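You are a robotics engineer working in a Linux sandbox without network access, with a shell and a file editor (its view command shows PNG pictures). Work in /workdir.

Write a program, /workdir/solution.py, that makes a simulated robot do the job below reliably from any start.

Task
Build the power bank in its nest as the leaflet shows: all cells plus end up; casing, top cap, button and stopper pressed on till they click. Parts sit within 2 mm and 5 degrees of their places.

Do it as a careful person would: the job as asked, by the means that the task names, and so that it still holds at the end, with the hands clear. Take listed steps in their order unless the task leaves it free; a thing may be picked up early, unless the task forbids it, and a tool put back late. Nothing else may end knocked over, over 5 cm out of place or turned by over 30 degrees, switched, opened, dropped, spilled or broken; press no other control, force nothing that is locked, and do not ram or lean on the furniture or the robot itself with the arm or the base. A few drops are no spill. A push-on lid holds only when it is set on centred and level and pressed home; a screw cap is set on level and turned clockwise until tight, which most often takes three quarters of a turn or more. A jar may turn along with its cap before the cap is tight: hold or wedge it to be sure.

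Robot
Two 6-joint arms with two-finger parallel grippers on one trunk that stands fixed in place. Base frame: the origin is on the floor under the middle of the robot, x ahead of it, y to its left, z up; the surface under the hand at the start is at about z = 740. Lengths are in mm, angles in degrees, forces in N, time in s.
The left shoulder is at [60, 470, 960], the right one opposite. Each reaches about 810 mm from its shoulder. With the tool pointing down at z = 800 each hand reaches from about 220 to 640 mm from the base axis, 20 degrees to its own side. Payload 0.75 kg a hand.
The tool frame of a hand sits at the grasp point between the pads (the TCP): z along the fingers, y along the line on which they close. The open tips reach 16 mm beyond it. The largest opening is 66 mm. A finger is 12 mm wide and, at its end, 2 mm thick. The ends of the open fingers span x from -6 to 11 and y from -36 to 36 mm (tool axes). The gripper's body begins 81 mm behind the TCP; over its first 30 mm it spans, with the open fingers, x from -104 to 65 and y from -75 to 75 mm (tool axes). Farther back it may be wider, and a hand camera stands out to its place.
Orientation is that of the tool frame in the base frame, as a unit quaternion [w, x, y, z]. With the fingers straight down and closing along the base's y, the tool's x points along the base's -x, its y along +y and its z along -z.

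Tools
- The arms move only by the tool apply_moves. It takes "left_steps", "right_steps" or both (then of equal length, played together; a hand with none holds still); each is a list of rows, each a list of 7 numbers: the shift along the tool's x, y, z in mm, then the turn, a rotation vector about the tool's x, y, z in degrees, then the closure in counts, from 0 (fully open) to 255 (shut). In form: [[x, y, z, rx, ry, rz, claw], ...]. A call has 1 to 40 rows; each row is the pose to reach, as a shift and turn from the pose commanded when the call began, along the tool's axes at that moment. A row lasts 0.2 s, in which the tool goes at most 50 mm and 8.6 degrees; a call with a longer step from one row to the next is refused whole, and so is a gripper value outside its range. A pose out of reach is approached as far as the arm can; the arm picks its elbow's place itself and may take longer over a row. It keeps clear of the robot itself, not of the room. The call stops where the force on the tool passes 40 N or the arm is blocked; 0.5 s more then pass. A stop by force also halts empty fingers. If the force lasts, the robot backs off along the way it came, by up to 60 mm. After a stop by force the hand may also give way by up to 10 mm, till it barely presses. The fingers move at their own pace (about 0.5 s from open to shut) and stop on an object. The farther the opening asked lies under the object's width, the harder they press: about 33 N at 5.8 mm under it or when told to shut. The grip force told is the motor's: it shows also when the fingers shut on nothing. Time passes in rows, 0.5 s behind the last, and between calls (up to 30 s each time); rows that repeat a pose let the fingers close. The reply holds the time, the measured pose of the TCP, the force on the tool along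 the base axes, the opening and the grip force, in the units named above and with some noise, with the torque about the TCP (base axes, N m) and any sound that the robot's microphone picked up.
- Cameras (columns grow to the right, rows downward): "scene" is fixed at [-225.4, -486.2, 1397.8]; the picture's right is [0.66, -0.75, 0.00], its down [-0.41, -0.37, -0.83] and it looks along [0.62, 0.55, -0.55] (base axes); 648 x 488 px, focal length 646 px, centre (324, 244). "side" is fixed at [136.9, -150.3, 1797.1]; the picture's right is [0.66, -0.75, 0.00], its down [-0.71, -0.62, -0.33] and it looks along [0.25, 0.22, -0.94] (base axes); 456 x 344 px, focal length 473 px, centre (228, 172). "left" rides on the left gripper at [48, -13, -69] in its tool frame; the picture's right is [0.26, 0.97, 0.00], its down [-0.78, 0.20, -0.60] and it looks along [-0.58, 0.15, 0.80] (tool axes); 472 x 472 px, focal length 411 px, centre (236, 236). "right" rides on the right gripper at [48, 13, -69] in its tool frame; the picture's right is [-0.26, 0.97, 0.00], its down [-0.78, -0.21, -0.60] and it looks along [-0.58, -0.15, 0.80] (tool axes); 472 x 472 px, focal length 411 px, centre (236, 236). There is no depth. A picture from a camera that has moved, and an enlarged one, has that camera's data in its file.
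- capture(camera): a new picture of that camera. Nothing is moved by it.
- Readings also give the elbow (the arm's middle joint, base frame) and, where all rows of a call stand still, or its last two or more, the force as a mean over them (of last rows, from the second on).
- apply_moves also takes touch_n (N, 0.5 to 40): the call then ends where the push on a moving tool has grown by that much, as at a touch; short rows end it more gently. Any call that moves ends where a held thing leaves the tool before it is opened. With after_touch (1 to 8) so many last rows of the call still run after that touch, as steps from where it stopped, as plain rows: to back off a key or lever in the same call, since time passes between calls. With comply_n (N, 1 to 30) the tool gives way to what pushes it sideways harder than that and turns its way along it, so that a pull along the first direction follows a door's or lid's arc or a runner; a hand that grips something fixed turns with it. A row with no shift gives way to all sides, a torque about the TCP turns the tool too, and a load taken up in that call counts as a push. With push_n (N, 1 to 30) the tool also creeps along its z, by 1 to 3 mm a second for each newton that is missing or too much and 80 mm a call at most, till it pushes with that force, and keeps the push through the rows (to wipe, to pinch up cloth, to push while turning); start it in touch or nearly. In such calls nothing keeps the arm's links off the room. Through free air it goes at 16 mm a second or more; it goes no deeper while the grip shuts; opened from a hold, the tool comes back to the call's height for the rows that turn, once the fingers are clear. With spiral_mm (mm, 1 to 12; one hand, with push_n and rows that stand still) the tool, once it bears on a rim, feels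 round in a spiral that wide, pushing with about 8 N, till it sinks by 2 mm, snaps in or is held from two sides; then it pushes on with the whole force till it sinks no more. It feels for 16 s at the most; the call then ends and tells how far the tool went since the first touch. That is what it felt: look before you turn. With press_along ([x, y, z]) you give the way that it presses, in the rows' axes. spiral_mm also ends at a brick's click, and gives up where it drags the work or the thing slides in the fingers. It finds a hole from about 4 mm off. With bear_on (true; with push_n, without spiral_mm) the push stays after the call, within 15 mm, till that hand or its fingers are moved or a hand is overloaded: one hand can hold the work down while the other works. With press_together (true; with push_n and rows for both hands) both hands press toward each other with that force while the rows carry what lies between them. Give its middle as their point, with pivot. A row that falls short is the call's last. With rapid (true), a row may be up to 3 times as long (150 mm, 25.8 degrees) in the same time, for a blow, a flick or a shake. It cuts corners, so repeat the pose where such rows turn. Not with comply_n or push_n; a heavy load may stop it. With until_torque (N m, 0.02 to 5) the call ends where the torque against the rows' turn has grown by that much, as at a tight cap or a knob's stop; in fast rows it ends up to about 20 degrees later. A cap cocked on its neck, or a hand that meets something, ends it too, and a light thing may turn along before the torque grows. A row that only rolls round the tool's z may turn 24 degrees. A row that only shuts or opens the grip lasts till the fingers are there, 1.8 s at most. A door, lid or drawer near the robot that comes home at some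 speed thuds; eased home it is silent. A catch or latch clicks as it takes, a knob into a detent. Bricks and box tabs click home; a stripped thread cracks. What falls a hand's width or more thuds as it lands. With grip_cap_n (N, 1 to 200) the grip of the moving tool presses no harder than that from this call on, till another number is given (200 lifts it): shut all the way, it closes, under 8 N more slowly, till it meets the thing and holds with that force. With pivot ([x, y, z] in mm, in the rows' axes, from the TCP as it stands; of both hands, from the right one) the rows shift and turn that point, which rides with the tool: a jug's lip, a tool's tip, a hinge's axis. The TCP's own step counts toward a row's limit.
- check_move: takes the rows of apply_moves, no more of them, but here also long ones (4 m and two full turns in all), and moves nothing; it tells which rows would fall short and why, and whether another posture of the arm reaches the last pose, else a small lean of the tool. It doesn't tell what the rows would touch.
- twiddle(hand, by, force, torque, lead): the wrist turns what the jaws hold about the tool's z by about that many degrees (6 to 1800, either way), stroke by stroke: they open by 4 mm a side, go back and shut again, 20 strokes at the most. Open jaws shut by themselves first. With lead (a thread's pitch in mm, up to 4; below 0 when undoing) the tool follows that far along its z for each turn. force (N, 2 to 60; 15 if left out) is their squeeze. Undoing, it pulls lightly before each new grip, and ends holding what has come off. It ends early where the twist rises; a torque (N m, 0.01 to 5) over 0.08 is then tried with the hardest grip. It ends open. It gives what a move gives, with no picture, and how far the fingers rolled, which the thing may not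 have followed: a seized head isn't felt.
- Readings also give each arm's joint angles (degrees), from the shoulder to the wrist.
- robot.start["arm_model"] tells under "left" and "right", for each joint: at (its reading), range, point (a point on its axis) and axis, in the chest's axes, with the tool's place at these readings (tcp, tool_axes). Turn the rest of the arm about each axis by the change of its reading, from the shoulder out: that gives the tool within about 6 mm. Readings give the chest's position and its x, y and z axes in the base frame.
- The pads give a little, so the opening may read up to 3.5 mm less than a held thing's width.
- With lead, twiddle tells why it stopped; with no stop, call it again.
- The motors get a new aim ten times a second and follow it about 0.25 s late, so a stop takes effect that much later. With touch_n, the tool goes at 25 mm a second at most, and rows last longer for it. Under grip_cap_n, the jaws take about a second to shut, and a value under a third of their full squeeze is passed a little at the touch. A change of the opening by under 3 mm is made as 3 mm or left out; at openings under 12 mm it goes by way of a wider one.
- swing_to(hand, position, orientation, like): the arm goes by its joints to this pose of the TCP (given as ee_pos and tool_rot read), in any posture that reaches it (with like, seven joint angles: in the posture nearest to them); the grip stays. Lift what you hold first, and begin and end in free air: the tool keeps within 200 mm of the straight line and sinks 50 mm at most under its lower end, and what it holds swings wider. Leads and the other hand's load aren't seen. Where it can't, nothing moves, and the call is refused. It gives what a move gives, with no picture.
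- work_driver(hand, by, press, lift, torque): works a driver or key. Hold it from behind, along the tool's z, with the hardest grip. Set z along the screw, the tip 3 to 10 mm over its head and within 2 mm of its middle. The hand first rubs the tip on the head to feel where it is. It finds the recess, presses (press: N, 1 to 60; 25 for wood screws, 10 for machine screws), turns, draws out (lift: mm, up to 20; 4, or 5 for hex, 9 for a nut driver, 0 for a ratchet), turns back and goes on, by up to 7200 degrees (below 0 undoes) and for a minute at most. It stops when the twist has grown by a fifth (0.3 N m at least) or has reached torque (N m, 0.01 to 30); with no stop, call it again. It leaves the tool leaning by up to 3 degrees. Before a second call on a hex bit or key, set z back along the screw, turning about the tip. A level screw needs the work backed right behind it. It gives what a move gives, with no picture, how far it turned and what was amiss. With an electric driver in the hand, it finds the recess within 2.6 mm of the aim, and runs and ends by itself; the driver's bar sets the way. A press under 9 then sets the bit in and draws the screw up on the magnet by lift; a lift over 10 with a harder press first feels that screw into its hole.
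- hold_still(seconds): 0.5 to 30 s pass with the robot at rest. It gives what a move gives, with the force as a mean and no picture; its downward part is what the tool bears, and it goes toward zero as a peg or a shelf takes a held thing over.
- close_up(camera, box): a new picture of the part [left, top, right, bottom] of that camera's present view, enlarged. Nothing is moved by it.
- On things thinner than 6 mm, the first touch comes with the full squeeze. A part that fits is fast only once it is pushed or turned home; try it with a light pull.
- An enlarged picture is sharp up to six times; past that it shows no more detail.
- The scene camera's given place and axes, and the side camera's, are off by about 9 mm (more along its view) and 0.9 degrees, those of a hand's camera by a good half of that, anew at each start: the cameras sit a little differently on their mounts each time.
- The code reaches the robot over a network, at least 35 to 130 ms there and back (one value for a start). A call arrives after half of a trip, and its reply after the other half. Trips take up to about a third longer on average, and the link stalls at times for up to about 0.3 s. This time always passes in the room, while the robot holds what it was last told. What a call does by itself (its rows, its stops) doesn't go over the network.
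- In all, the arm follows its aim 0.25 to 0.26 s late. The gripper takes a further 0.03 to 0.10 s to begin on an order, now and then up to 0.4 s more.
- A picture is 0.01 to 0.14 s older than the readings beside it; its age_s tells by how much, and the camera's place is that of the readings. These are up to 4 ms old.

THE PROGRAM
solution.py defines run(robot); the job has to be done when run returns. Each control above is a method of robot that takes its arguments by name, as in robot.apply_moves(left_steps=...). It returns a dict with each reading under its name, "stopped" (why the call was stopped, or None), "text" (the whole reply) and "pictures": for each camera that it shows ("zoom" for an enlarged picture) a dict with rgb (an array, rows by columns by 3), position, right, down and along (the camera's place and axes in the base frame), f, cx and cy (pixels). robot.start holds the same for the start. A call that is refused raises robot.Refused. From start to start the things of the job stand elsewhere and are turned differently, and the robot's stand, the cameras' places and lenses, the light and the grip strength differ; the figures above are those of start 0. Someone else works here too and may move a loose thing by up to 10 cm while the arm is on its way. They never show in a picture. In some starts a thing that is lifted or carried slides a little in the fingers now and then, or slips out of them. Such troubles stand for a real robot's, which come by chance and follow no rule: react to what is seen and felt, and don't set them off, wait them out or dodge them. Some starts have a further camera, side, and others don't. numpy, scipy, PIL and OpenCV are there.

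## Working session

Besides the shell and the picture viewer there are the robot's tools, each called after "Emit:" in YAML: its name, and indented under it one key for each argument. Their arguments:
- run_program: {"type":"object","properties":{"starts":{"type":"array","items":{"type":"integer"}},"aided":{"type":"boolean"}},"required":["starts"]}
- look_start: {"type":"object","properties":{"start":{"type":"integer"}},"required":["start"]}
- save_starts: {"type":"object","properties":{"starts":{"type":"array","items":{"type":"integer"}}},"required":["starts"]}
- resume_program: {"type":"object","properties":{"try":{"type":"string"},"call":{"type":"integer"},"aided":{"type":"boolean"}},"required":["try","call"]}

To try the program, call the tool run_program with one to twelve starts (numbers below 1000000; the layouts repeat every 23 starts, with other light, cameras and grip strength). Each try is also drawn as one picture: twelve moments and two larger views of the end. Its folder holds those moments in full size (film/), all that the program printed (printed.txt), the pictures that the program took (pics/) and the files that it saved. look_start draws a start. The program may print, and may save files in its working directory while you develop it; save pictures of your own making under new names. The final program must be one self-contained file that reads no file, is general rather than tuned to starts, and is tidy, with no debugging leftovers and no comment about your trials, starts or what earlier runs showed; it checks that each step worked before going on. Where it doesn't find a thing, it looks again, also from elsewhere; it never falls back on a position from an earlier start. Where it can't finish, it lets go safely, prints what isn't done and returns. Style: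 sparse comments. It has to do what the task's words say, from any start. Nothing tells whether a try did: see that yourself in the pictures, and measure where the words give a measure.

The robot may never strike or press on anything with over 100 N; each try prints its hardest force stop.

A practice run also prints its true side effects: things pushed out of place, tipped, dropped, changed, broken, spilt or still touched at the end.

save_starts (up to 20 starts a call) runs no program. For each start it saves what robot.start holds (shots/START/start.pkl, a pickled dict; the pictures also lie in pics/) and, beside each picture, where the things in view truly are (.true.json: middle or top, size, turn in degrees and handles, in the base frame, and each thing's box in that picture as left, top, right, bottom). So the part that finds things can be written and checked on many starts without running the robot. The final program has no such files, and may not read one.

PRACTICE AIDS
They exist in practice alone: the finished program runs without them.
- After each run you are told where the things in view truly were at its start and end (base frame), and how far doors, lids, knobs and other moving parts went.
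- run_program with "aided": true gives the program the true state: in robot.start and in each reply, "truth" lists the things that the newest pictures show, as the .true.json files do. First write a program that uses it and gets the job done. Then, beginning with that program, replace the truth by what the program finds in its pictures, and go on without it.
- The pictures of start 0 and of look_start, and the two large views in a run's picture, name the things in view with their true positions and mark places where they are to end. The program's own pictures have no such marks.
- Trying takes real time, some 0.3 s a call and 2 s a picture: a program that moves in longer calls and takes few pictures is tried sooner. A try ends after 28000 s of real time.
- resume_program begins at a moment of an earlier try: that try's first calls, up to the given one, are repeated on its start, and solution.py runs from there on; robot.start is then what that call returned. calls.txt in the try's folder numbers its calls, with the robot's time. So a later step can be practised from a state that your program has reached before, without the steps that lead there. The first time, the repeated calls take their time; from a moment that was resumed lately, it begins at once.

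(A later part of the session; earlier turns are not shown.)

```bash
cd /workdir; cat src/e_kin.py src/f_arm.py src/g_calib.py src/j_rig.py
```

```text
# ---------------------------------------------------------------- arm kinematics

UPPER, UPPER_LEAN, FOREARM, HAND = 305.9, 11.25, 300.0, 199.7
FLANGE = np.array([[0.0, 0, 1], [0, 1, 0], [-1, 0, 0]])
LOWER_LIMIT = np.array([-100.0, -60, 8, -170, 12, -171])
UPPER_LIMIT = np.array([100.0, 68.5, 165, 170, 122, 171])


def chain(shoulder, q):
    """Tool pose, and a point and the axis of each joint, for joint angles q (..., 6)."""
    q = np.moveaxis(np.asarray(q, float), -1, 0)
    base = about(2, q[0])
    elbow = shoulder + UPPER * (base @ about(1, q[1] + UPPER_LEAN))[..., 2]
    fore = base @ about(1, q[1] + q[2] - 90)
    wrist = elbow + FOREARM * fore[..., 0]
    rolled = fore @ about(0, q[3])
    R = rolled @ about(1, q[4]) @ about(0, q[5]) @ FLANGE
    points = np.stack(np.broadcast_arrays(shoulder, shoulder, elbow, wrist, wrist, wrist), -2)
    axes = np.stack([base[..., 2], base[..., 1], base[..., 1], fore[..., 0], rolled[..., 1], R[..., 2]], -2)
    return pose(wrist + HAND * R[..., 2], R), points, axes


def solve_joints(shoulder, T):
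    """Joint angles for tool poses T (..., 4, 4), elbow up; nan where the arm is too short."""
    w = T[..., :3, 3] - HAND * T[..., :3, 2] - shoulder
    r = norm(w)
    with np.errstate(invalid='ignore'):
        lift = np.degrees(np.arccos((UPPER ** 2 + r ** 2 - FOREARM ** 2) / (2 * UPPER * r)))
        bend = np.degrees(np.arccos((r ** 2 - UPPER ** 2 - FOREARM ** 2) / (2 * UPPER * FOREARM)))
    q0 = np.degrees(np.arctan2(w[..., 1], w[..., 0]))
    q1 = np.degrees(np.arccos(w[..., 2] / r)) - lift - UPPER_LEAN
    q2 = bend + UPPER_LEAN
    M = np.swapaxes(about(2, q0) @ about(1, q1 + q2 - 90), -1, -2) @ T[..., :3, :3] @ FLANGE.T
    wrist = np.degrees([np.arctan2(M[..., 1, 0], -M[..., 2, 0]), np.arccos(np.clip(M[..., 0, 0], -1, 1)),
                        np.arctan2(M[..., 0, 1], M[..., 0, 2])])
    return np.stack([q0, q1, q2, *wrist], -1)



def twists(points, axes, X):
    """Columns: the nudge of a body at X per degree of turn about each axis."""
    return np.swapaxes(np.concatenate([np.cross(axes, X[..., None, :] - points) * np.pi / 180, axes], -1), -1, -2)


ERROR_SIZES = np.repeat((2.0, 5.0, 0.5, 6.0, 0.7), (6, 3, 3, 3, 3))
CLAW_WIDTHS, CLAW_COUNTS = (0, 12.1, 18.9, 27.1, 35, 49.9, 66), (255, 210, 180, 150, 120, 60, 0)
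# A joint rests off its aim by its sag, and by its slack in the direction it went; both grow with the hand's lever (m).
SAG, SAG_BY_LEVER = np.array([(0, 0.1, -0.25, 0, -0.11, 0), (0, -3.2, 0, -3.6, -3.2, 0)])
SLACK, SLACK_BY_LEVER = np.array([(0.16, 0.55, 0.38, 0.17, 0.2, 0.21), (0, 1.3, 0, 0, 0, 0)])
STIFFNESS = np.radians([172, 255, 227, 58, 110, 12]) * 1000  # N mm a degree
SHOULDER = np.eye(6)[1]


class Arm:
    """One arm: its readings, its aim, and the errors that lie between the readings and the truth."""

    def __init__(self, name, start):
        self.name, self.side = name, 1 if name == 'left' else -1
        self.shoulder = np.array([60.0, 470.0 * self.side, 960.0])
        self.error = np.zeros(18)  # joint offsets, nudge of the shoulder, nudge of the camera on its mount
        self.doubt, self.balance = np.diag(ERROR_SIZES ** 2), np.ones(3)
        self.read(start)
        self.aim, self.aim_known, self.opening = self.q.copy(), False, self.width
        self.sag, self.slack = SAG.copy(), SLACK.copy()
        self.load = self.grasp = None  # the thing held, and its pose in the tool frame
        self.camera = View(start['pictures'][name])
        self.mount = inv(chain(self.shoulder, self.q)[0]) @ self.camera.T

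    def read(self, reply):
        if self.name + '_tool_rot' not in reply:
            return
        w, x, y, z = reply[self.name + '_tool_rot']
        told = pose(reply[self.name + '_ee_pos'], Rotation.from_quat([x, y, z, w]).as_matrix())
        q = np.array(reply[self.name + '_joint angles'])[[0, 1, 3, 4, 5, 6]] * np.where([1, 0, 0, 1, 0, 1], -self.side, 1)
        T, points, axes = chain(self.shoulder, q)
        J = twists(points, axes, T[:3, 3])
        weighted = J.T / np.repeat((0.08, 0.05), 3) ** 2
        self.q = q + np.linalg.solve(weighted @ J + np.eye(6) / 0.04 ** 2, weighted @ gap(told, T))
        self.width, self.angles = reply[self.name + '_grip_width'], list(reply[self.name + '_joint angles'])
        self.squeeze = reply[self.name + '_gripper_force']

    def stand(self):
        return pose(self.shoulder + self.error[6:9], rot(self.error[9:12]))

    def tool(self, q=None):
        return self.stand() @ chain(np.zeros(3), (self.q if q is None else q) + self.error[:6])[0]

    def lens(self):
        return self.mount @ pose(self.error[12:15], rot(self.error[15:]))

    def joints(self, T):
        return solve_joints(np.zeros(3), inv(self.stand()) @ T) - self.error[:6]

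    def sway(self, q, X):
        """How the camera's errors nudge a body at X that is fixed to it: (..., 6, 18)."""
        T, points, axes = chain(np.zeros(3), q + self.error[:6])
        B = self.stand()
        camera = B @ T @ self.lens()
        eye, shift = np.swapaxes(camera[..., :3, :3], -1, -2), np.broadcast_to(np.eye(6, 3), X.shape[:-1] + (6, 3))
        return np.concatenate([twists(apply(B, points), axes @ B[:3, :3].T, X), shift,
                               twists(B[:3, 3], np.broadcast_to(np.eye(3), eye.shape), X),
                               shift @ camera[..., :3, :3], twists(camera[..., None, :3, 3], eye, X)], -1)

    def fingers(self):
        return [(mesh, self.tool() @ pose((0, side * self.width / 2, 0))) for side, mesh in FINGERS.items()]

    def motion(self, q, points):
        """How points that the tool carries move per degree of each joint: (points, 3, 6)."""
        _, pivots, hinges = chain(np.zeros(3), q + self.error[:6])
        X = apply(self.tool(q), points)
        return twists(apply(self.stand(), pivots), np.broadcast_to(hinges, (len(X), 6, 3)), X)[:, :3]

    def lead(self, q, way):
        """The aim that takes each joint to q going that way (-1 or 1), or lets it rest there (0)."""
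        T, points, axes = chain(np.zeros(3), q)
        lever = -np.degrees(twists(points, axes, (points[..., 3, :] + T[..., :3, 3]) / 2)[..., 2, :]) / 1000
        return q + self.sag + SAG_BY_LEVER * lever + way * (self.slack + SLACK_BY_LEVER * lever)

    def pushing(self, T, point, force):
        """The aim that lies just so far past the tool pose T that a point on the tool pushes with that force."""
        q = self.joints(T)
        return self.lead(q, 0.5 * SHOULDER * force.any()) + np.degrees(force @ self.motion(q, point[None])[0]) / STIFFNESS

    def learn(self, way):
        miss = 0.06 * np.clip(self.aim - self.lead(self.q, way), -0.5, 0.5)
        self.sag, self.slack = self.sag + miss * np.abs(way), self.slack + miss * way

    def rows(self, aims):
        D = inv(chain(self.shoulder, self.aim)[0]) @ chain(self.shoulder, aims)[0]
        return np.c_[D[:, :3, 3], rotvec(D[:, :3, :3]), np.full(len(D), np.interp(self.opening, CLAW_WIDTHS, CLAW_COUNTS))]


def subdivided(q0, stops, pace):
    """Joint angles row by row through the stops, at most pace mm (and a sixth as many degrees) a row."""
    path = []
    for q in stops:
        T = chain(np.zeros(3), np.linspace(q0, q, 9))[0]
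        D = inv(T[:-1]) @ T[1:]
        size = max(8 * norm(D[:, :3, 3]).max(), 48 * norm(rotvec(D[:, :3, :3])).max(), 5 * np.abs(q - q0).max())
        path += list(np.linspace(q0, q, int(size / pace) + 2)[1:])
        q0 = q


def within_limits(q0, aims):
    """The aims, with more put in where a step is too long for one row."""
    rows = []
    for q in aims:
        D = inv(chain(np.zeros(3), q0)[0]) @ chain(np.zeros(3), q)[0]
        count = int(max(norm(D[:3, 3]) / 48, norm(rotvec(D[:3, :3])) / 8.3)) + 1
        rows += list(np.linspace(q0, q, count + 1)[1:])
        q0 = q
    return np.array(rows)

# ---------------------------------------------------------------- calibrating the arms

MODEL_ERROR = spread(0.3, 0.1)


class Thing:
    """A rigid thing on the table: its pose, and the covariance of that pose."""

    def __init__(self, kind, T, cov=None):
        self.kind, self.mesh, self.T, self.cov = kind, SHAPES[kind], T, cov
        self.step = None  # the step that built it in
        self.examined = self.can_wait = False

    def body(self):
        return self.mesh, self.T

    def middle(self):
        return apply(self.T, (self.mesh.lo + self.mesh.hi) / 2)

    def turned(self, R):
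        """Its pose after a turn about its own middle."""
        return self.T @ centred(self.mesh) @ pose(R=R) @ inv(centred(self.mesh))


def centred(mesh):
    return pose((mesh.lo + mesh.hi) / 2)


def both(R):
    return np.kron(np.eye(2), R)


class Sighting:
    """A thing's pose as one shot gave it, in the camera's axes."""

    def __init__(self, shot, thing, fit):
        self.shot, self.thing, self.M = shot, thing, inv(shot.T) @ fit.T
        R = both(shot.T[:3, :3])
        self.weight = R.T @ fit.info @ np.linalg.inv(np.eye(6) + MODEL_ERROR @ fit.info) @ R


def calibrate(arms, sightings, anchors):
    """Finds the arms' errors and the poses of the things seen; anchors maps a thing to its prior (pose, covariance)."""
    things = list(anchors)
    size = 36 + 6 * len(things)
    for turn in range(6):
        H, g = np.zeros((size, size)), np.zeros(size)
        H[:36, :36] = np.diag(np.tile(ERROR_SIZES, 2) ** -2.0)
        g[:36] = -H[:36, :36] @ np.concatenate([arm.error for arm in arms])
        for k, thing in enumerate(things):
            own = slice(36 + 6 * k, 42 + 6 * k)
            H[own, own] = np.linalg.inv(anchors[thing][1])
            g[own] = H[own, own] @ gap(anchors[thing][0], thing.T)
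        for s in sightings:
            s.shot.place()
            seen, R = s.shot.T @ s.M, both(s.shot.T[:3, :3])
            r, W = gap(s.thing.T, seen), R @ s.weight @ R.T
            s.misfit = r @ W @ r
            if turn:
                W = W / (1 + s.misfit / (300 / 3 ** min(turn, 3)))
            J = np.c_[s.shot.arm.sway(s.shot.q, seen[:3, 3]), -np.eye(6)]
            at = np.r_[18 * arms.index(s.shot.arm) + np.arange(18), 36 + 6 * things.index(s.thing) + np.arange(6)]
            H[np.ix_(at, at)] += J.T @ W @ J
            g[at] += J.T @ W @ r
        C = np.linalg.inv(H)
        step = C @ g
        for k, arm in enumerate(arms):
            own = slice(18 * k, 18 * k + 18)
            arm.error, arm.doubt = arm.error + step[own], C[own, own]
        for k, thing in enumerate(things):
            own = slice(36 + 6 * k, 42 + 6 * k)
            thing.T, thing.cov = nudged(thing.T, step[own]), C[own, own]


def view_doubt(shot, X):
    """Covariance of where a shot puts a thing at X, from what is unknown about its arm."""
    J = shot.arm.sway(shot.q, X)
    return J @ shot.arm.doubt @ J.T + MODEL_ERROR


# ---------------------------------------------------------------- moving the arms

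def between(A, B, pace):
    """Poses along the straight line from A to B, at most pace mm apart."""
    d = gap(B, A)
    share = np.linspace(0, 1, int(max(norm(d[:3]), 6 * norm(d[3:])) / pace) + 2)[1:, None]
    return pose(A[:3, 3] + share * d[:3], rot(share * d[3:]) @ A[:3, :3])


def reachable(arm, T):
    """T, drawn toward the shoulder as far as the arm needs."""
    wrist = T[..., :3, 3] - HAND * T[..., :3, 2] - arm.stand()[:3, 3]
    level = wrist * (1, 1, 0)
    most = np.sqrt((REACH + 4) ** 2 - wrist[..., 2] ** 2)
    return shifted(T, -unit(level) * np.maximum(norm(level) - most, 0)[..., None])


def hand_points(arm):
    """Points on the hand and on its load, in the tool frame."""
    points = [opened(FINGER_ENDS[::3], max(arm.width, arm.opening)), opened(FINGER_ROOTS, arm.width), HAND_BODY]
    if arm.load:
        points.append(apply(arm.grasp, box_points(*zip(arm.load.mesh.lo, arm.load.mesh.hi), 15)))
    return np.concatenate(points)


def ways_along(q0, path):
    """The way each joint goes in each row of a path; one that hardly moves rests, one that pauses keeps its way."""
    steps = np.diff(np.r_[[q0], path], axis=0)
    ways = np.sign(steps) * (np.abs(steps) > 0.004) * (np.abs(steps).sum(0) > 0.07)
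    for k in range(1, len(ways)):
        ways[k] = np.where(ways[k], ways[k], ways[k - 1])
    return ways


# How far a move typically misses: as a whole, and joint by joint.
TOOL_JITTER, JOINT_JITTER = spread(0.52, 0.13), np.diag([0.03, 0.1, 0.08, 0.04, 0.05, 0.04]) ** 2
JOINT_SETS = np.array(list(itertools.product((0, 1), repeat=6))[1:])


class Rig:
    def __init__(self, robot):
        self.robot = robot
        self.arms = [Arm(name, robot.start) for name in ('left', 'right')]
        self.clicks = 0

    def take(self, reply):
        self.clicks += 'snap' in reply['text'] or 'click' in reply['text']
        for arm in self.arms:
            arm.read(reply)
        return reply

    def anchor(self, arm):
        """Rows count from the commanded pose, which is unknown at first and after a stop; a swing sets it."""
        aim = arm.lead(arm.q, 0)
        T = chain(arm.shoulder, aim)[0]
        try:
            self.take(self.robot.swing_to(hand=arm.name, position=T[:3, 3].tolist(), like=arm.angles,
                                          orientation=np.roll(Rotation.from_matrix(T[:3, :3]).as_quat(), 1).tolist()))
            arm.aim, arm.aim_known = aim, True
        except self.robot.Refused:
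            pass

    def send(self, aims, **options):
        """Plays joint aims, given row by row for one or both arms."""
        if not all(np.isfinite(rows).all() for rows in aims.values()):
            raise Trouble('out of reach')
        aims = {arm: within_limits(arm.aim, rows) for arm, rows in aims.items()}
        count = max(map(len, aims.values()))
        for first in range(0, count, 40):
            part = {arm: rows[np.minimum(np.arange(first, min(first + 40, count)), len(rows) - 1)] for arm, rows in aims.items()}
            steps = {arm.name + '_steps': arm.rows(rows).tolist() for arm, rows in part.items()}
            stopped = self.take(self.robot.apply_moves(**steps, **options))['stopped']
            for arm, rows in part.items():
                arm.aim = arm.q if stopped else rows[-1]
                arm.aim_known &= not stopped
            if stopped:
                raise Trouble('the arm was stopped: %s' % stopped)

    def follow(self, paths, wait=0, free=True):
        """Takes the arms along joint paths, after taking up their slack; in free air this also teaches how large that is."""
        if not all(np.isfinite(path).all() for path in paths.values()):
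            raise Trouble('out of reach')
        aims, sure = {}, {}
        for arm, path in paths.items():
            ways = ways_along(arm.q, path)
            sure[arm] = ways[-1] * (np.abs(path[-1] - np.r_[[arm.q], path][max(len(path) - 2, 0)]) > 0.4)
            aims[arm] = np.r_[[arm.lead(arm.q, 0.8 * ways[0])], arm.lead(path, ways)[[*range(len(path)), *[-1] * wait]]]
        self.send(aims)
        for arm in paths:
            if free and arm.aim_known:
                arm.learn(sure[arm])

    def line(self, arm, T, pace=12, wait=0, free=True):
        self.follow({arm: arm.joints(reachable(arm, between(arm.tool(), T, pace)))}, wait, free)

    def grip(self, arm, opening, **options):
        arm.opening = np.clip(opening, 0, 66)
        self.send({arm: arm.lead(arm.q, 0)[None]}, **options)

    def shot(self, arm, X=None):
        """A picture by the arm's camera, enlarged to show the points X if they are given."""
        if X is None:
            return Shot(self.take(self.robot.capture(camera=arm.name))['pictures'][arm.name], arm)
        u = arm.camera.pixels(apply(inv(arm.tool() @ arm.lens()), X))
        side = int(np.clip(np.ptp(u, axis=0).max() + 20, 90, arm.camera.size.min()))
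        corner = np.clip((u.min(0) + u.max(0) - side) / 2, 0, arm.camera.size - side).astype(int)
        reply = self.take(self.robot.close_up(camera=arm.name, box=[*corner.tolist(), *(corner + side).tolist()]))
        return Shot(reply['pictures']['zoom'], arm)

    def steer(self, arm, goal, points, tolerance, tries, axes=np.eye(3)):
        """Corrects the tool till the points it carries are that near, along the axes, to where they would be at the goal."""
        extra = np.zeros(6)
        for attempt in range(tries + 1):
            off = ((apply(goal, points) - apply(arm.tool(), points)) @ axes / tolerance).ravel()
            if np.abs(off).max() < 1 + attempt / tries / 2:
                return True
            if attempt == tries:
                return False
            J = ((axes / tolerance).T @ arm.motion(arm.q, points)).reshape(-1, 6)
            T, pivots, hinges = chain(np.zeros(3), arm.q)
            inverse = np.linalg.pinv(twists(pivots, hinges, T[:3, 3]))
            # Every joint that moves adds its jitter, so only those are used that are worth it.
            some = J * JOINT_SETS[:, None]
            steps = np.linalg.solve(np.swapaxes(some, 1, 2) @ some + np.eye(6), (off @ some)[..., None])[..., 0]
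            jitter = np.sum(some @ (inverse @ TOOL_JITTER @ inverse.T + JOINT_JITTER) * some, (1, 2))
            step, before = steps[np.argmin(np.sum((off - steps @ J.T) ** 2, 1) + jitter)], arm.q
            way = np.sign(step)
            extra *= extra * way > 0
            self.send({arm: (arm.lead(arm.q + step, way) + extra)[None]})
            extra = (extra + 0.08 * way) * ((arm.q - before) * way < 0.3 * np.abs(step))

    def dip(self, arm, point, depth):
        """Lowers a point that the tool carries by the shoulder alone, which the other joints' jitter does not disturb."""
        turn = -depth / arm.motion(arm.q, point[None])[0, 2, 1]
        self.follow({arm: arm.q + np.linspace(0, turn, int(depth / 2.5) + 2)[1:, None] * SHOULDER}, free=False)

    def bear(self, arm, T, point, force):
        """Makes a point on the tool push straight down with that force."""
        self.send({arm: np.linspace(arm.aim, arm.pushing(T, point, -force * EZ), 4)[[1, 2, 3, 3]]})

    def rub(self, arm, T, point, force, sideways):
        """Bears down on a point and pushes it sideways, once all round."""
        forces = np.roll(circle(2 * sideways, -force, n=8), int(2 * sideways), 0)
        self.send({arm: arm.pushing(T, point, np.r_[forces, forces[:1], [-force * EZ]])})

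    def course(self, arm, goal, room):
        """Joint angles row by row to the goal: up, across and down, as low as the room allows."""
        ends = [arm.tool(), arm.tool(goal)]
        points, ways = hand_points(arm), []
        for T, q in zip(ends, (arm.q, goal)):
            inward = unit((arm.shoulder - T[:3, 3]) * (1, 1, 0))
            ways.append([(0, q[None])])
            for rise, back in itertools.product((20, 40, 70, 110, 170), (0, 50, 130)):
                up = shifted(T, min(rise, 40) * EZ)
                steps = np.r_[between(T, up, 20), between(up, shifted(T, rise * EZ + back * inward), 35)[int(rise <= 40 and not back):]]
                steps = arm.joints(reachable(arm, steps))
                if np.all((steps > LOWER_LIMIT) & (steps < UPPER_LIMIT)):
                    ways[-1].append((rise + back, np.r_[[q], steps]))
        best = -np.inf, None
        for (_, out), (_, home) in sorted(itertools.product(*ways), key=lambda pair: pair[0][0] + pair[1][0]):
            path = np.r_[out, subdivided(out[-1], [home[-1]], 42), home[::-1][1:]]
            T = arm.tool(np.linspace(path[:-1], path[1:], 4, axis=1)[:, :3].reshape(-1, 6))
            T = np.r_[T, ends[1:]]
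            gone = np.r_[0, np.cumsum(norm(np.diff(T[:, :3, 3], axis=0)))]
            clear = room.over(room.wide, T, points)
            spare = (clear - np.minimum(32, np.minimum(clear[0] + 0.7 * gone, clear[-1] + 0.7 * (gone[-1] - gone)))).min()
            if spare > best[0]:
                best = spare, path[1:]
            if spare > -2:
                break
        if best[0] < -22:
            raise Trouble('no way for the arm')
        return best[1]
```

```bash
cd /workdir; cat src/i_plan.py
```

```text
# ---------------------------------------------------------------- grasps and room for the hand

REACH = 596.0
TIP = np.array([3.5, 0.0, 16.0])


def box_points(x, y, z, pitch):
    axes = [np.linspace(lo, hi, int(np.ceil((hi - lo) / pitch)) + 1) for lo, hi in (x, y, z)]
    X = np.array(list(itertools.product(*axes)))
    return X[((X == X.min(0)) | (X == X.max(0))).any(1)]


def finger_points(depths, pitch):
    points = []
    for z in depths:
        x0, x1, inner, outer = (np.interp(z, FINGER_SECTIONS[:, 0], column) for column in FINGER_SECTIONS.T[1:])
        points += [box_points((x0, x1), side, (z, z), pitch) for side in ((inner, outer), (-outer - 1e-3, -inner - 1e-3))]
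    return np.concatenate(points)


FINGER_ENDS, FINGER_ROOTS = finger_points((16, 11, 5, -2, -10, -19), 7), finger_points((-30, -44, -57), 20)
HAND_BODY = np.concatenate([box_points(*box, 22) for box in (
    ((-22, 35), (-78, 78), (-97, -68)), ((45, 69), (-27, 27), (-89, -67)), ((-112, -55), (-25, 25), (-141, -99)),
    ((-33, 33), (-33, 33), (-210, -120)))])


# Balls (centre and radius, in the tool frame) that hold the hand; the forearm's are added between elbow and wrist.
HAND_BALLS = np.array([(3, -30, 0, 22), (3, 30, 0, 22), (3, -38, -38, 32), (3, 38, -38, 32), (6, -55, -83, 38), (6, 55, -83, 38),
                       (6, 0, -90, 42), (57, 0, -78, 30), (-83, 0, -120, 44), (0, 0, -150, 50)], float)
BALL_RADII = np.r_[HAND_BALLS[:, 3], np.full(6, 58.0)]


def balls(arm, q):
    T, points, _ = chain(arm.shoulder, q)
    share = np.linspace(0, 1, 6)[:, None]
    return np.concatenate([apply(T, HAND_BALLS[:, :3]), points[..., 2:3, :] * share + points[..., 3:4, :] * (1 - share)], -2)


def between_arms(arm, q, other):
    """The room left between an arm at joint angles q and the other arm as it stands."""
    distance = norm(balls(arm, q)[..., None, :] - balls(other, other.q))
    return (distance - BALL_RADII - BALL_RADII[:, None]).min((-1, -2))


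def opened(points, opening):
    return points + np.sign(points[:, 1:2] + 1e-6) * EY * opening / 2


def disc(radius):
    return cv2.getStructuringElement(cv2.MORPH_ELLIPSE, (2 * radius + 1,) * 2)


class Room:
    """Height maps of what the hand has to keep off: a tight one for the fingertips, a wide one for the rest."""

    def __init__(self, heights, for_tips=None):
        self.tight = cv2.dilate(heights if for_tips is None else for_tips, disc(1))
        self.wide = cv2.dilate(heights, disc(5))

    @staticmethod
    def over(heights, T, points):
        if T.size > 16 * 1500:
            return np.concatenate([Room.over(heights, some, points) for some in np.array_split(T, len(T) // 1000 + 1)])
        X = apply(T.astype(np.float32), points.astype(np.float32))
        return (X[..., 2] - heights[cell_of(X)]).min(-1)

    def for_tips(self, T, opening):
        return self.over(self.tight, T, opened(FINGER_ENDS, opening))

    def for_hand(self, T, opening):
        return self.over(self.wide, T, np.r_[opened(FINGER_ROOTS, opening), HAND_BODY])


def strain(q):
    """A cost for joint angles near the arm's limits; infinite beyond them."""
    reach = np.sqrt(UPPER ** 2 + FOREARM ** 2 + 2 * UPPER * FOREARM * np.cos(np.radians(q[..., 2] - UPPER_LEAN)))
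    spare = np.minimum(q - LOWER_LIMIT, UPPER_LIMIT - q)[..., [0, 1, 3, 4, 5]].min(-1)
    cost = (np.maximum(reach - 560, 0) / 36) ** 2 + (np.maximum(20 - spare, 0) / 15) ** 2 + (q[..., 3] / 90) ** 2
    return np.where((reach < REACH) & (spare > 4) & (q[..., 2] < UPPER_LIMIT[2] - 8), cost, np.inf)


class Grasp:
    """The tool's pose T in the part's frame, the width between the fingers, and how little this grasp is liked."""

    def __init__(self, point, R, bite, width, cost, last=True):
        self.T, self.width, self.cost, self.last = pose(point - R @ (TIP - bite * EZ), R), width, cost, last


# The tool points down and closes along y; a lean about y brings the camera over the part if it is positive.
FACINGS = (DOWN, HALF_TURN @ DOWN)
LEANS = np.arange(-45, 46, 5.0)
# For the long parts: the width, and how far over the underside the fingertips end, in order of liking.
HOLDS = {'bottom cap': (25, (5, 6.5)), 'green plate': (21.7, (-1.8, -3, 0.4)), 'black holder': (21.7, (4, 6.5)),
         'orange holder': (21.7, (2.5, 5)), 'red plate': (18, (-2.5, -4, 0.4)), 'board': (18.3, (-3, -4.5, 0.4)),
         'top cap': (29, (3.5, 5.2)), 'casing': (28.4, (64,))}


@functools.cache
def grasps_of(kind):
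    grasps = []
    if kind in HOLDS:
        width, feet = HOLDS[kind]
        for facing, lean, along, (rank, foot) in itertools.product(FACINGS, LEANS, (0, -12, 12, -26, 26, -38, 38), enumerate(feet)):
            point = np.array([along, 0, foot + 5 * abs(np.sin(np.radians(lean)))])
            cost = 0.5 * ((lean - 15) / 35) ** 2 + (along / 22) ** 2 + 0.6 * rank
            grasps.append(Grasp(point, facing @ about(1, lean), 0, width, cost))
    if kind == 'casing':
        # A lying casing is pinched by a short wall, with one finger in its mouth.
        for end, side, facing, (slope, bite) in itertools.product(
                (UPRIGHT, OVER), (-1, 1), FACINGS, ((40, 5.0), (44, 4.2), (49, 3.4), (55, 2.6))):
            for way in (-1, 1):
                R = end @ about(0, way * slope) @ about(2, 90) @ facing
                point = (0, 0, 41) + end @ (54.5 * side, 7.0 * way, 41 - bite)
                grasps.append(Grasp(point, R, 0, 1.1, (5 - bite) / 2, last=False))
    if kind == 'cell':
        for lean, (height, cost) in itertools.product(np.arange(-135, 136, 5.0), ((48, 0), (58, 0.4), (38, 0.5), (16, 1))):
            grasps.append(Grasp(height * EZ, DOWN @ about(1, lean), 3.5, 18, cost + 0.3 * ((lean - 10) / 45) ** 2 * (abs(lean) < 60)))
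    if kind in SMALL:
        ways = [(0, 12.8)] if kind == 'button' else [(0, 10.1), (90, 17.1)]
        for (turn, width), lean, bite in itertools.product(ways, np.arange(-180, 180, 7.5), (2.0, 0.3, -1.2)):
            cost = 0.3 * min(((lean - 10) / 45) ** 2, 1.5) + 0.5 * (2 - bite)
            grasps.append(Grasp(8.6 * EZ, about(2, turn) @ DOWN @ about(1, lean), bite, width, cost))
    return grasps


def twins_of(kind, T):
    """The poses in which a part looks as it does at T and stands the same way up."""
    if not KINDS[kind].is_round:
        return [T @ pose(R=twin) for twin in KINDS[kind].twins if twin[2, 2] > 0]
    if abs(T[2, 2]) > 0.95:
        return list(T @ pose(R=about(2, np.arange(0, 360, 15))))
    level = unit(np.cross(EZ, T[:3, 2]))
    return [pose(T[:3, 3], np.c_[np.cross(y, T[:3, 2]), y, T[:3, 2]]) for y in (level, -level)]


# A part that no square grasp reaches is taken askew (roll, yaw); it lines up with the fingers as they close.
SQUARE = [(0, 0)]
ASKEW = list(itertools.product((0, -7, 7, -14, 14), (0, -10, 10, -20, 20, -30, 30, -42, 42)))
GAPES = (14, 7)


def skewed(T, roll, yaw):
    pinch = apply(T, TIP[None])[..., 0, :]
    turn = rot(yaw * EZ) @ rot((roll * unit(np.cross(T[..., :3, 1], EZ))).reshape(-1, 3)).reshape(T[..., :3, :3].shape)
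    R = turn @ T[..., :3, :3]
    return pose(pinch - R @ TIP + abs(roll) / 7 * EZ, R)


def rate_tool(arm, T, widths, room):
    """The cost of gripping that width at each tool pose, and how far the fingers may open there."""
    cost = np.where((T[..., 2, 2] < -0.45) & (np.abs(T[..., 2, 1]) < 0.45), 8 * T[..., 2, 1] ** 2, np.inf)
    opening, live = np.zeros(cost.shape), np.isfinite(cost)
    if live.any():
        cost[live] += strain(arm.joints(T[live]))
    for width in np.unique(widths):
        live = np.isfinite(cost) & (widths == width)
        if not live.any():
            continue
        at = T[live]
        back = shifted(at, -22 * at[:, :3, 2])
        hand = np.minimum(room.for_hand(at, width + GAPES[0]), room.for_hand(back, width + GAPES[0]))
        extra = np.where((hand > 3) & np.isfinite(strain(arm.joints(back))), np.maximum(14 - hand, 0) / 10, np.inf)
        gape, free = np.zeros(len(at)), np.isfinite(extra)
        free[free] = room.for_tips(at[free], width + 2) > 0.3
        for wide in GAPES[::-1]:
            free[free] = np.minimum(room.for_tips(at[free], width + wide), room.for_tips(back[free], width + wide)) > 0.3
            gape[free] = wide
        cost[live] += extra + np.select([gape == GAPES[0], gape > 0], [0, 0.8], np.inf)
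        opening[live] = width + gape
    return cost, opening


class Station:
    """A place where a part is or could be put, given by its equivalent poses."""

    def __init__(self, poses, toll=0.0, skews=SQUARE):
        self.ways, self.toll = list(itertools.product(poses, skews)), toll


def rate_stations(arms, grasps, stations, room):
    """Notes in each station the best of its ways for each choice of arm and grasp, with cost and opening."""
    ways = [way for station in stations for way in station.ways]
    if len(stations) > 1 and len(ways) * len(grasps) > 60000:
        for some in (stations[::2], stations[1::2]):
            rate_stations(arms, grasps, some, room)
        return
    T = np.array([P for P, _ in ways])[:, None] @ np.array([grasp.T for grasp in grasps])
    widths = np.tile([grasp.width for grasp in grasps], (len(ways), 1)).astype(float)
    toll = np.tile([grasp.cost / 2 for grasp in grasps], (len(ways), 1))
    for k, (_, (roll, yaw)) in enumerate(ways):
        if roll or yaw:
            T[k], widths[k] = skewed(T[k], roll, yaw), widths[k] + abs(yaw) / 2 * (widths[k] > 5)
            toll[k] += 0.5 + (roll / 9) ** 2 + (yaw / 18) ** 2
    cost, opening = (np.concatenate(x, 1) for x in zip(*(rate_tool(arm, T, widths, room) for arm in arms)))
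    cost += np.tile(toll, len(arms))
    first = 0
    for station in stations:
        own = cost[first:first + len(station.ways)]
        station.cost, station.way = own.min(0) + station.toll, own.argmin(0)
        station.opening = opening[first + station.way, np.arange(cost.shape[1])]
        first += len(station.ways)


TRANSFER = 2.5


def cheapest_route(start, between, goal, direct=True):
    """The cost and the legs (from, to, choice of arm and grasp) of the best way to the goal."""
    stations = [start, *between, goal]
    cost = np.array([station.cost for station in stations])
    total, routes = np.r_[0, np.full(len(stations) - 1, np.inf)], [[] for _ in stations]
    for turn in range(4):
        holding = total[:-1, None] + cost[:-1]
        if turn:
            holding[0] = np.inf
        arriving = holding.min(0) + cost + TRANSFER
        if not (turn or direct):
            arriving[-1] = np.inf
        before = list(routes)
        for k in np.flatnonzero(arriving.min(1) < total - 1e-6):
            choice = arriving[k].argmin()
            source = holding[:, choice].argmin()
            total[k], routes[k] = arriving[k, choice], before[source] + [(stations[source], stations[k], choice)]
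    return total[-1], routes[-1]


def free_spots(heights, area, radius, near, most=8):
    """Points (x, y, z) with level ground for that radius all round, the nearest first."""
    kernel = disc(int(radius / GRID))
    level = (cv2.dilate(heights, kernel) - cv2.erode(heights, kernel) < 0.5) & (heights < TABLE + 7)
    level &= cv2.erode(area.astype(np.uint8), kernel) > 0
    cells = np.argwhere(level[::4, ::4]) * 4
    X = np.c_[ORIGIN + GRID * cells, heights[tuple(cells.T)]]
    spots = []
    while len(X) and len(spots) < most:
        spots.append(X[np.argmin(norm(X[:, :2] - near))])
        X = X[norm(X - spots[-1]) > 45 + 12 * len(spots)]
    return spots


def stations_at(kind, spots):
    mesh, stations = SHAPES[kind], []
    rests = [UPRIGHT] + {'casing': [about(0, -90)], 'cell': [ON_SIDE], 'button': [ON_SIDE], 'stopper': [ON_SIDE]}.get(kind, [])
    for spot, rest in itertools.product(spots, rests):
        period = 360 if rest is not UPRIGHT else 1 if KINDS[kind].is_round else 360 // len(twins_of(kind, ALONE))
        toll = 1.0 * (rest is UPRIGHT and kind in SMALL) + 0.5 * (rest is not UPRIGHT)
        for yaw in range(0, period, 15):
            stations.append(Station(twins_of(kind, resting(mesh, about(2, yaw) @ rest, *spot)), toll))
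    return stations
```

```bash
cd /workdir; cat src/k_job.py
```

```text
# ---------------------------------------------------------------- keeping track of the table

SURVEY = np.array([(250, 430, 0), (430, 430, 0), (440, 270, 0), (420, 100, -15), (250, 50, 0), (250, 240, 0)])
SURVEY_SHIFTS = [(0, 0, 0), (25, 40, 18), (-15, -20, -18), (10, 70, -10)]
LEAST_SCORE = 0.26


def orbit(arm, target, distances, slants, headings=(-180, 180), count=4000):
    """Random tool poses in which the camera looks at the target, from within those ranges."""
    rng = np.random.default_rng(count)
    distance, slant, heading, roll, u, v = (rng.uniform(*span, count) for span in (
        distances, slants, headings, (-180, 180), (-8, 8), (-20, 3)))
    R = about(2, heading) @ about(1, 180 - slant)
    return pose(target - distance[:, None] * R[..., 2], R @ about(2, roll) @ about(0, v) @ about(1, u)) @ inv(arm.lens())


def box_of(mesh, T):
    return apply(T, list(itertools.product(*zip(mesh.lo, mesh.hi))))


def bearing(v):
    return np.degrees(np.arctan2(v[..., 1], v[..., 0]))


def unspun(kind, T, like):
    """T, for a round part turned about its axis to be most like the other pose."""
    return pose(T[:3, 3], turn_onto(like[:3, 2], T[:3, 2]) @ like[:3, :3]) if kind in KINDS and KINDS[kind].is_round else T


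def same_place(a, b):
    return a.kind == b.kind and norm(a.middle() - b.middle()) < 8 and (
        a.kind in SMALL or norm(np.ptp(box_of(*a.body()), axis=0) - np.ptp(box_of(*b.body()), axis=0)) < 16)


class Table:
    """What is known of the things on the table, and the looking that keeps it so."""

    def __init__(self, robot):
        self.rig = Rig(robot)
        self.arms = self.rig.arms
        self.furniture, self.loose, self.built, self.missed = [], [], [], []
        self.fixed = np.full(EXTENT, TABLE, np.float32)
        self.nest, self.sweeps = None, 0

    def heights(self, without=()):
        return np.maximum(self.fixed, height_map([thing.body() for thing in self.loose + self.built if thing not in without]))

    def room(self, without=()):
        return Room(self.heights(without))

    def around(self, X, without=()):
        """Bodies near the point X that may hide others."""
        things = [thing for thing in self.loose + self.built + self.furniture if thing.kind in (*KINDS, 'nest', 'cell mat')]
        bodies = [thing.body() for thing in things if thing not in without and norm(thing.middle() - X) < 75 + max(thing.mesh.hi)]
        return bodies + [(arm.load.mesh, arm.tool() @ arm.grasp) for arm in self.arms if arm.load and arm.load not in without]

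    def hiding(self, things, shots):
        hands = [body for arm in self.arms if any(shot.arm is not arm for shot in shots) for body in arm.fingers()]
        return self.around(things[0].middle(), things) + hands

    def other(self, arm):
        return self.arms[arm is self.arms[0]]

    def high(self, arm, x, y, yaw):
        return arm.joints(reachable(arm, pose((x, y * arm.side, 990), about(2, yaw * arm.side) @ DOWN)))

    def park(self, arm, room):
        arm.opening = arm.opening if arm.load else 66
        home = self.high(arm, *SURVEY[0])
        if np.abs(arm.q - home).max() > 6:
            self.rig.follow({arm: self.rig.course(arm, home, room)})

    def travel(self, arm, q, room=None):
        """Takes the arm to the joint angles q, and first parks the other if that is in the way."""
        room, other = room or self.room(), self.other(arm)
        path = self.rig.course(arm, q, room)
        if between_arms(arm, path, other).min() < 90:
            self.park(other, room)
        self.rig.follow({arm: path}, wait=1)

    def sweep(self):
        """Pictures of the whole table from above; the arms take turns over its middle."""
        stops, shots = SURVEY + SURVEY_SHIFTS[self.sweeps % len(SURVEY_SHIFTS)], []
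        self.sweeps += 1
        for k in range(len(stops)):
            goals = {arm: self.high(arm, *stops[(k + lag) % len(stops)]) for arm, lag in zip(self.arms, (0, len(stops) // 2))}
            for arm in self.arms * (k == 0):
                arm.opening = 66
                self.travel(arm, goals[arm])
            if k:
                self.rig.follow({arm: subdivided(arm.q, [q], 42) for arm, q in goals.items()}, wait=1)
            shots += [self.rig.shot(arm) for arm in self.arms]
        return shots

    def viewpoints(self, arm, T, X, room, share=0.99):
        """Joint angles for those tool poses T that leave the hand room and give its camera a free view of the points X."""
        q = arm.joints(T)
        good = (strain(q) < 2) & (T[:, 0, 3] > 200) & (T[:, 2, 2] < -0.4)
        T, q = T[good], q[good]
        camera = T @ arm.lens()
        u = arm.camera.pixels(apply(inv(camera), X))
        at = np.clip(u.astype(int), 0, arm.camera.size - 1)
        shown = arm.camera.inside(u, 12) & (self.windows[arm][at[..., 1], at[..., 0]] > 0)
        line = X + np.linspace(0.12, 1, 16)[:, None, None, None] * (camera[:, None, :3, 3] - X)
        shown &= np.all(line[..., 2] > room.tight[cell_of(line)], 0)
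        good = shown.mean(1) >= share
        if good.any():
            good[good] = room.over(room.wide, T[good], np.r_[opened(np.r_[FINGER_ENDS, FINGER_ROOTS], 66), HAND_BODY]) > 20
        return q[good]

    def calibrate(self, shots):
        """Finds the nest and learns each arm's errors from looking at it from several sides."""
        fits = [(shot, fit) for shot in shots if (fit := sight_nest(shot))]
        if not fits:
            raise Trouble('the nest is not in sight')
        nest = Thing('nest', levelled(max(fits, key=lambda f: f[1].score)[1].T, TABLE + 10))
        sightings = [Sighting(shot, nest, fit) for shot, fit in fits if norm(gap(fit.T, nest.T)[:2]) < 70]
        anchor = {nest: (nest.T, spread((100, 100, 0.2), (0.05, 0.05, 20)))}
        calibrate(self.arms, sightings, anchor)
        for shot in shots:
            shot.place()
        backdrop = [(thing.mesh, shifted(thing.T, -20 * EX)) for thing in find_furniture(Evidence(shots, nest))]
        self.fixed = height_map(backdrop, TABLE + 95)
        room = Room(self.fixed, height_map(backdrop))
        for arm in self.arms:
            q = self.viewpoints(arm, orbit(arm, nest.T[:3, 3], (200, 330), (0, 50), count=9000), box_of(*nest.body()), room, 0.7)
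            seen = 0
            for _ in range(9):
                if seen == 5 or not len(q):
                    break
                J = arm.sway(q, np.tile(nest.T[:3, 3], (len(q), 1))) / np.sqrt(np.diag(MODEL_ERROR))[:, None]
                gain = np.linalg.slogdet(J @ arm.doubt @ np.swapaxes(J, 1, 2) + np.eye(6))[1]
                best = q[np.argmax(gain - np.abs(q - arm.q).max(1) / 150)]
                q = q[np.abs(q - best).max(1) > 20]
                self.travel(arm, best, room)
                shots.append(self.rig.shot(arm))
                fit = sight_nest(shots[-1], nest)
                if fit:
                    sightings.append(Sighting(shots[-1], nest, fit))
                    calibrate(self.arms, sightings, anchor)
                    seen += sightings[-1].misfit < 40
            if seen < 3:
                raise Trouble('the nest could not be seen well enough')
        for shot in shots:
            shot.place()
        return nest

    def survey(self):
        """Looks the table over; the first time this also calibrates the arms and finds the furniture."""
        shots = self.sweep()
        first = not self.nest
        if first:
            self.windows = {shot.arm: 1 - shot.cover(shot.fingers(), margin=4) for shot in shots[:2]}
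            nest = self.calibrate(shots)
            evidence = Evidence(shots, nest)
            evidence.furniture = self.furniture = [nest] + find_furniture(evidence)
            self.nest, self.area = nest, work_area(evidence)
            self.fixed = height_map([thing.body() for thing in self.furniture])
        self.take_stock(shots)
        for thing in self.loose:
            if first and thing.kind in PLATES and abs(thing.T[2, 3] - TABLE - 13) < 3:
                thing.T = levelled(thing.T, TABLE + 13)
                self.fixed = np.maximum(self.fixed, height_map([(SHAPES['riser'], thing.T)]))

    def take_stock(self, shots):
        """Finds all parts that are not built in yet."""
        wanted = collections.Counter({name: kind.count for name, kind in KINDS.items()})
        wanted -= collections.Counter(thing.kind for thing in self.built)
        evidence = Evidence(shots, self.nest, self.furniture, self.built)
        ground, plates = np.minimum(self.fixed, TABLE + 6), [name for name in wanted if name in PLATES]
        found = find_parts(evidence, wanted, self.area, ground) + find_parts(evidence, plates, self.area, ground, 7)
        if self.built:
            stack = height_map([thing.body() for thing in self.built])
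            found += find_parts(evidence, wanted, cv2.dilate(stack, disc(8)) > TABLE, np.full(EXTENT, stack.max()))
        for thing in self.loose:
            fit = self.refit(thing, best_shots(shots, *thing.body(), 4), spread(1.5, 1))
            found.append((0.14 if fit.points < 30 else 0.9 * fit.score * (fit.score > 0.35), thing))
        found = [(worth * 0.6 ** self.misses(thing), thing) for worth, thing in found]
        self.loose = [next((old for old in self.loose if same_place(old, thing)), thing)
                      for thing in choose_parts(found, wanted, self.built)]

    def misses(self, thing):
        """How often this thing was looked for here in vain."""
        return sum(same_place(thing, missed) for missed in self.missed)

    def lose(self, thing):
        self.loose.remove(thing)
        self.missed.append(thing)
        raise Lost('the %s is not where it was' % thing.kind)

    def refit(self, thing, shots, cov, T=None):
        T = thing.T if T is None else T
        fit = fit_part(shots, thing.mesh, T, cov, self.hiding([thing], shots))
        fit.T = unspun(thing.kind, fit.T, T)
        return fit

    def locate(self, thing, shots, cov, T=None):
        """A refit that also copes with the thing being much farther off than expected."""
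        near, far = (self.refit(thing, shots, cov * k, T) for k in (1, 12))
        return self.refit(thing, shots, cov, far.T) if far.score > near.score + 0.07 else near

    def close_look(self, X, slants, heading=None, unlike=(), distances=(145, 230)):
        """An enlarged shot of the points X, looking along that heading or unlike those shots; None if there is no view."""
        heights, target, options = self.heights(), X.mean(0), []
        room = Room(heights, np.where(norm(GRID_POINTS - target[:2]) < norm(X - target).max() + 3, TABLE, heights))
        headings = (-180, 180) if heading is None else (heading - 40, heading + 40)
        for arm in self.arms:
            q = self.viewpoints(arm, orbit(arm, target, distances, slants, headings), X, room, 0.85)
            sight = target - (arm.tool(q) @ arm.lens())[:, :3, 3]
            cost = norm(sight) / 100 + strain(q) / 2 + np.abs(q - arm.q).max(1) / 80
            for shot in unlike:
                cost += np.maximum(60 - angle(sight, target - shot.T[:3, 3]), 0) / 10
            options += [(cost.min(), arm, q[cost.argmin()])] if len(q) else []
        if options:
            _, arm, q = min(options, key=lambda option: option[0])
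            arm.opening = 66
            self.travel(arm, q)
            return self.rig.shot(arm, target + 1.35 * (X - target))

    def examine(self, thing):
        """Finds out from near which way up and round a part lies, where the survey cannot tell."""
        if thing.kind in SMALL:
            self.examine_small(thing)
        elif thing.kind == 'casing':
            self.examine_casing(thing)
        elif thing.kind == 'cell' and abs(thing.T[2, 2]) < 0.95:
            self.examine_cell(thing)
        thing.examined = True

    def examine_small(self, thing):
        X, shots = thing.middle() + 9 * np.array(list(itertools.product((-1, 1), (-1, 1), (-0.4, 1)))), []
        for _ in range(2):
            shots.append(self.close_look(X, (38, 60), unlike=shots) or self.close_look(X, (0, 38), unlike=shots))
            if not shots[-1]:
                raise Trouble('the %s cannot be looked at' % thing.kind)
        kind, others = KINDS[thing.kind], self.hiding([thing], shots)
        alike = [shot.cover([self.nest.body()], kind.colour, 6) | shot.cover(
            [t.body() for t in self.loose + self.built if t is not thing and KINDS[t.kind].colour == kind.colour], margin=12)
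            for shot in shots]

        def worth(T):
            return np.mean([outline_match(shot, thing, T, others, mask) for shot, mask in zip(shots, alike)])

        guesses = []
        for rest, _ in kind.rests:
            yaws = range(0, 360 if abs(rest[2, 2]) < 0.9 else 1 if kind.is_round else 180, 20)
            poses = [pose(thing.middle(), about(2, yaw) @ rest) @ inv(centred(thing.mesh)) for yaw in yaws]
            guesses += sorted(poses, key=worth)[-3:]
        fits = [fit_part(shots, thing.mesh, T, spread(1.5, 7), others, count=200, rounds=6) for T in guesses]
        score, T = max(((fit.score * worth(fit.T) ** 2, fit.T) for fit in fits), key=lambda pair: pair[0])
        if score < 0.12 / (1 + self.misses(thing)):
            self.lose(thing)
        for up in (EZ, -EZ):
            if angle(T[:3, 2], up) < 12:
                T = pose(apply(T, (0, 0, 6)), turn_onto(T[:3, 2], up) @ T[:3, :3]) @ pose((0, 0, -6))
        thing.T = T

    def examine_casing(self, thing):
        poses = [thing.turned(twin) for twin in KINDS['casing'].twins]
        thing.T = max(poses, key=lambda T: T[0, 1] - 2 * T[2, 1] + T[2, 2])
        X = apply(thing.T, [(x, -14.2, z) for x in (-40, 40) for z in (15, 67)])
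        shot = self.close_look(X, (0, 35)) if thing.T[2, 1] < -0.5 else self.close_look(X, (35, 62), bearing(thing.T[:3, 1]))
        if shot:
            thing.T = self.refit(thing, [shot], spread((3, 3, 1), (1, 1, 2))).T
            if label_ink(shot, thing.turned(about(1, 180))) > 1.2 * label_ink(shot, thing.T):
                thing.T = thing.turned(about(1, 180))

    def examine_cell(self, thing):
        for T in sorted((thing.T, thing.turned(OVER)), key=lambda T: -T[2, 2]):
            shot = self.close_look(apply(T, circle(20, 66, n=8) + 3 * EZ), (35, 62), bearing(-T[:3, 2]))
            if shot:
                thing.T = self.refit(thing, [shot], spread(2, 2)).T
                if self.check_poles(thing, [shot]):
                    return

    def check_poles(self, thing, shots):
        """Turns a cell's pose end for end if the shots say so; tells what they say."""
        sign = plus_sign(shots, thing, self.hiding([thing], shots)) if thing.kind == 'cell' else 0
        if sign < 0:
            thing.T = thing.turned(about(1, 180))
        return sign

    def audit(self):
        """Looks whether the parts built in are still there, and strikes off those that are not."""
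        X, shots = np.concatenate([box_of(*thing.body()) for thing in self.built]), []
        front = bearing(self.nest.T[:3, 1])
        for heading in (front - 35, front + 35):
            shots += filter(None, [self.close_look(X, (25, 55), heading, distances=(220, 340))])
        for thing in self.built[::-1]:
            fit = self.refit(thing, shots, spread((2, 2, 1), (1, 1, 1.5)))
            if fit.points > 150 and fit.score < 0.2:
                self.built.remove(thing)
            elif thing.kind != 'cell':
                break
```

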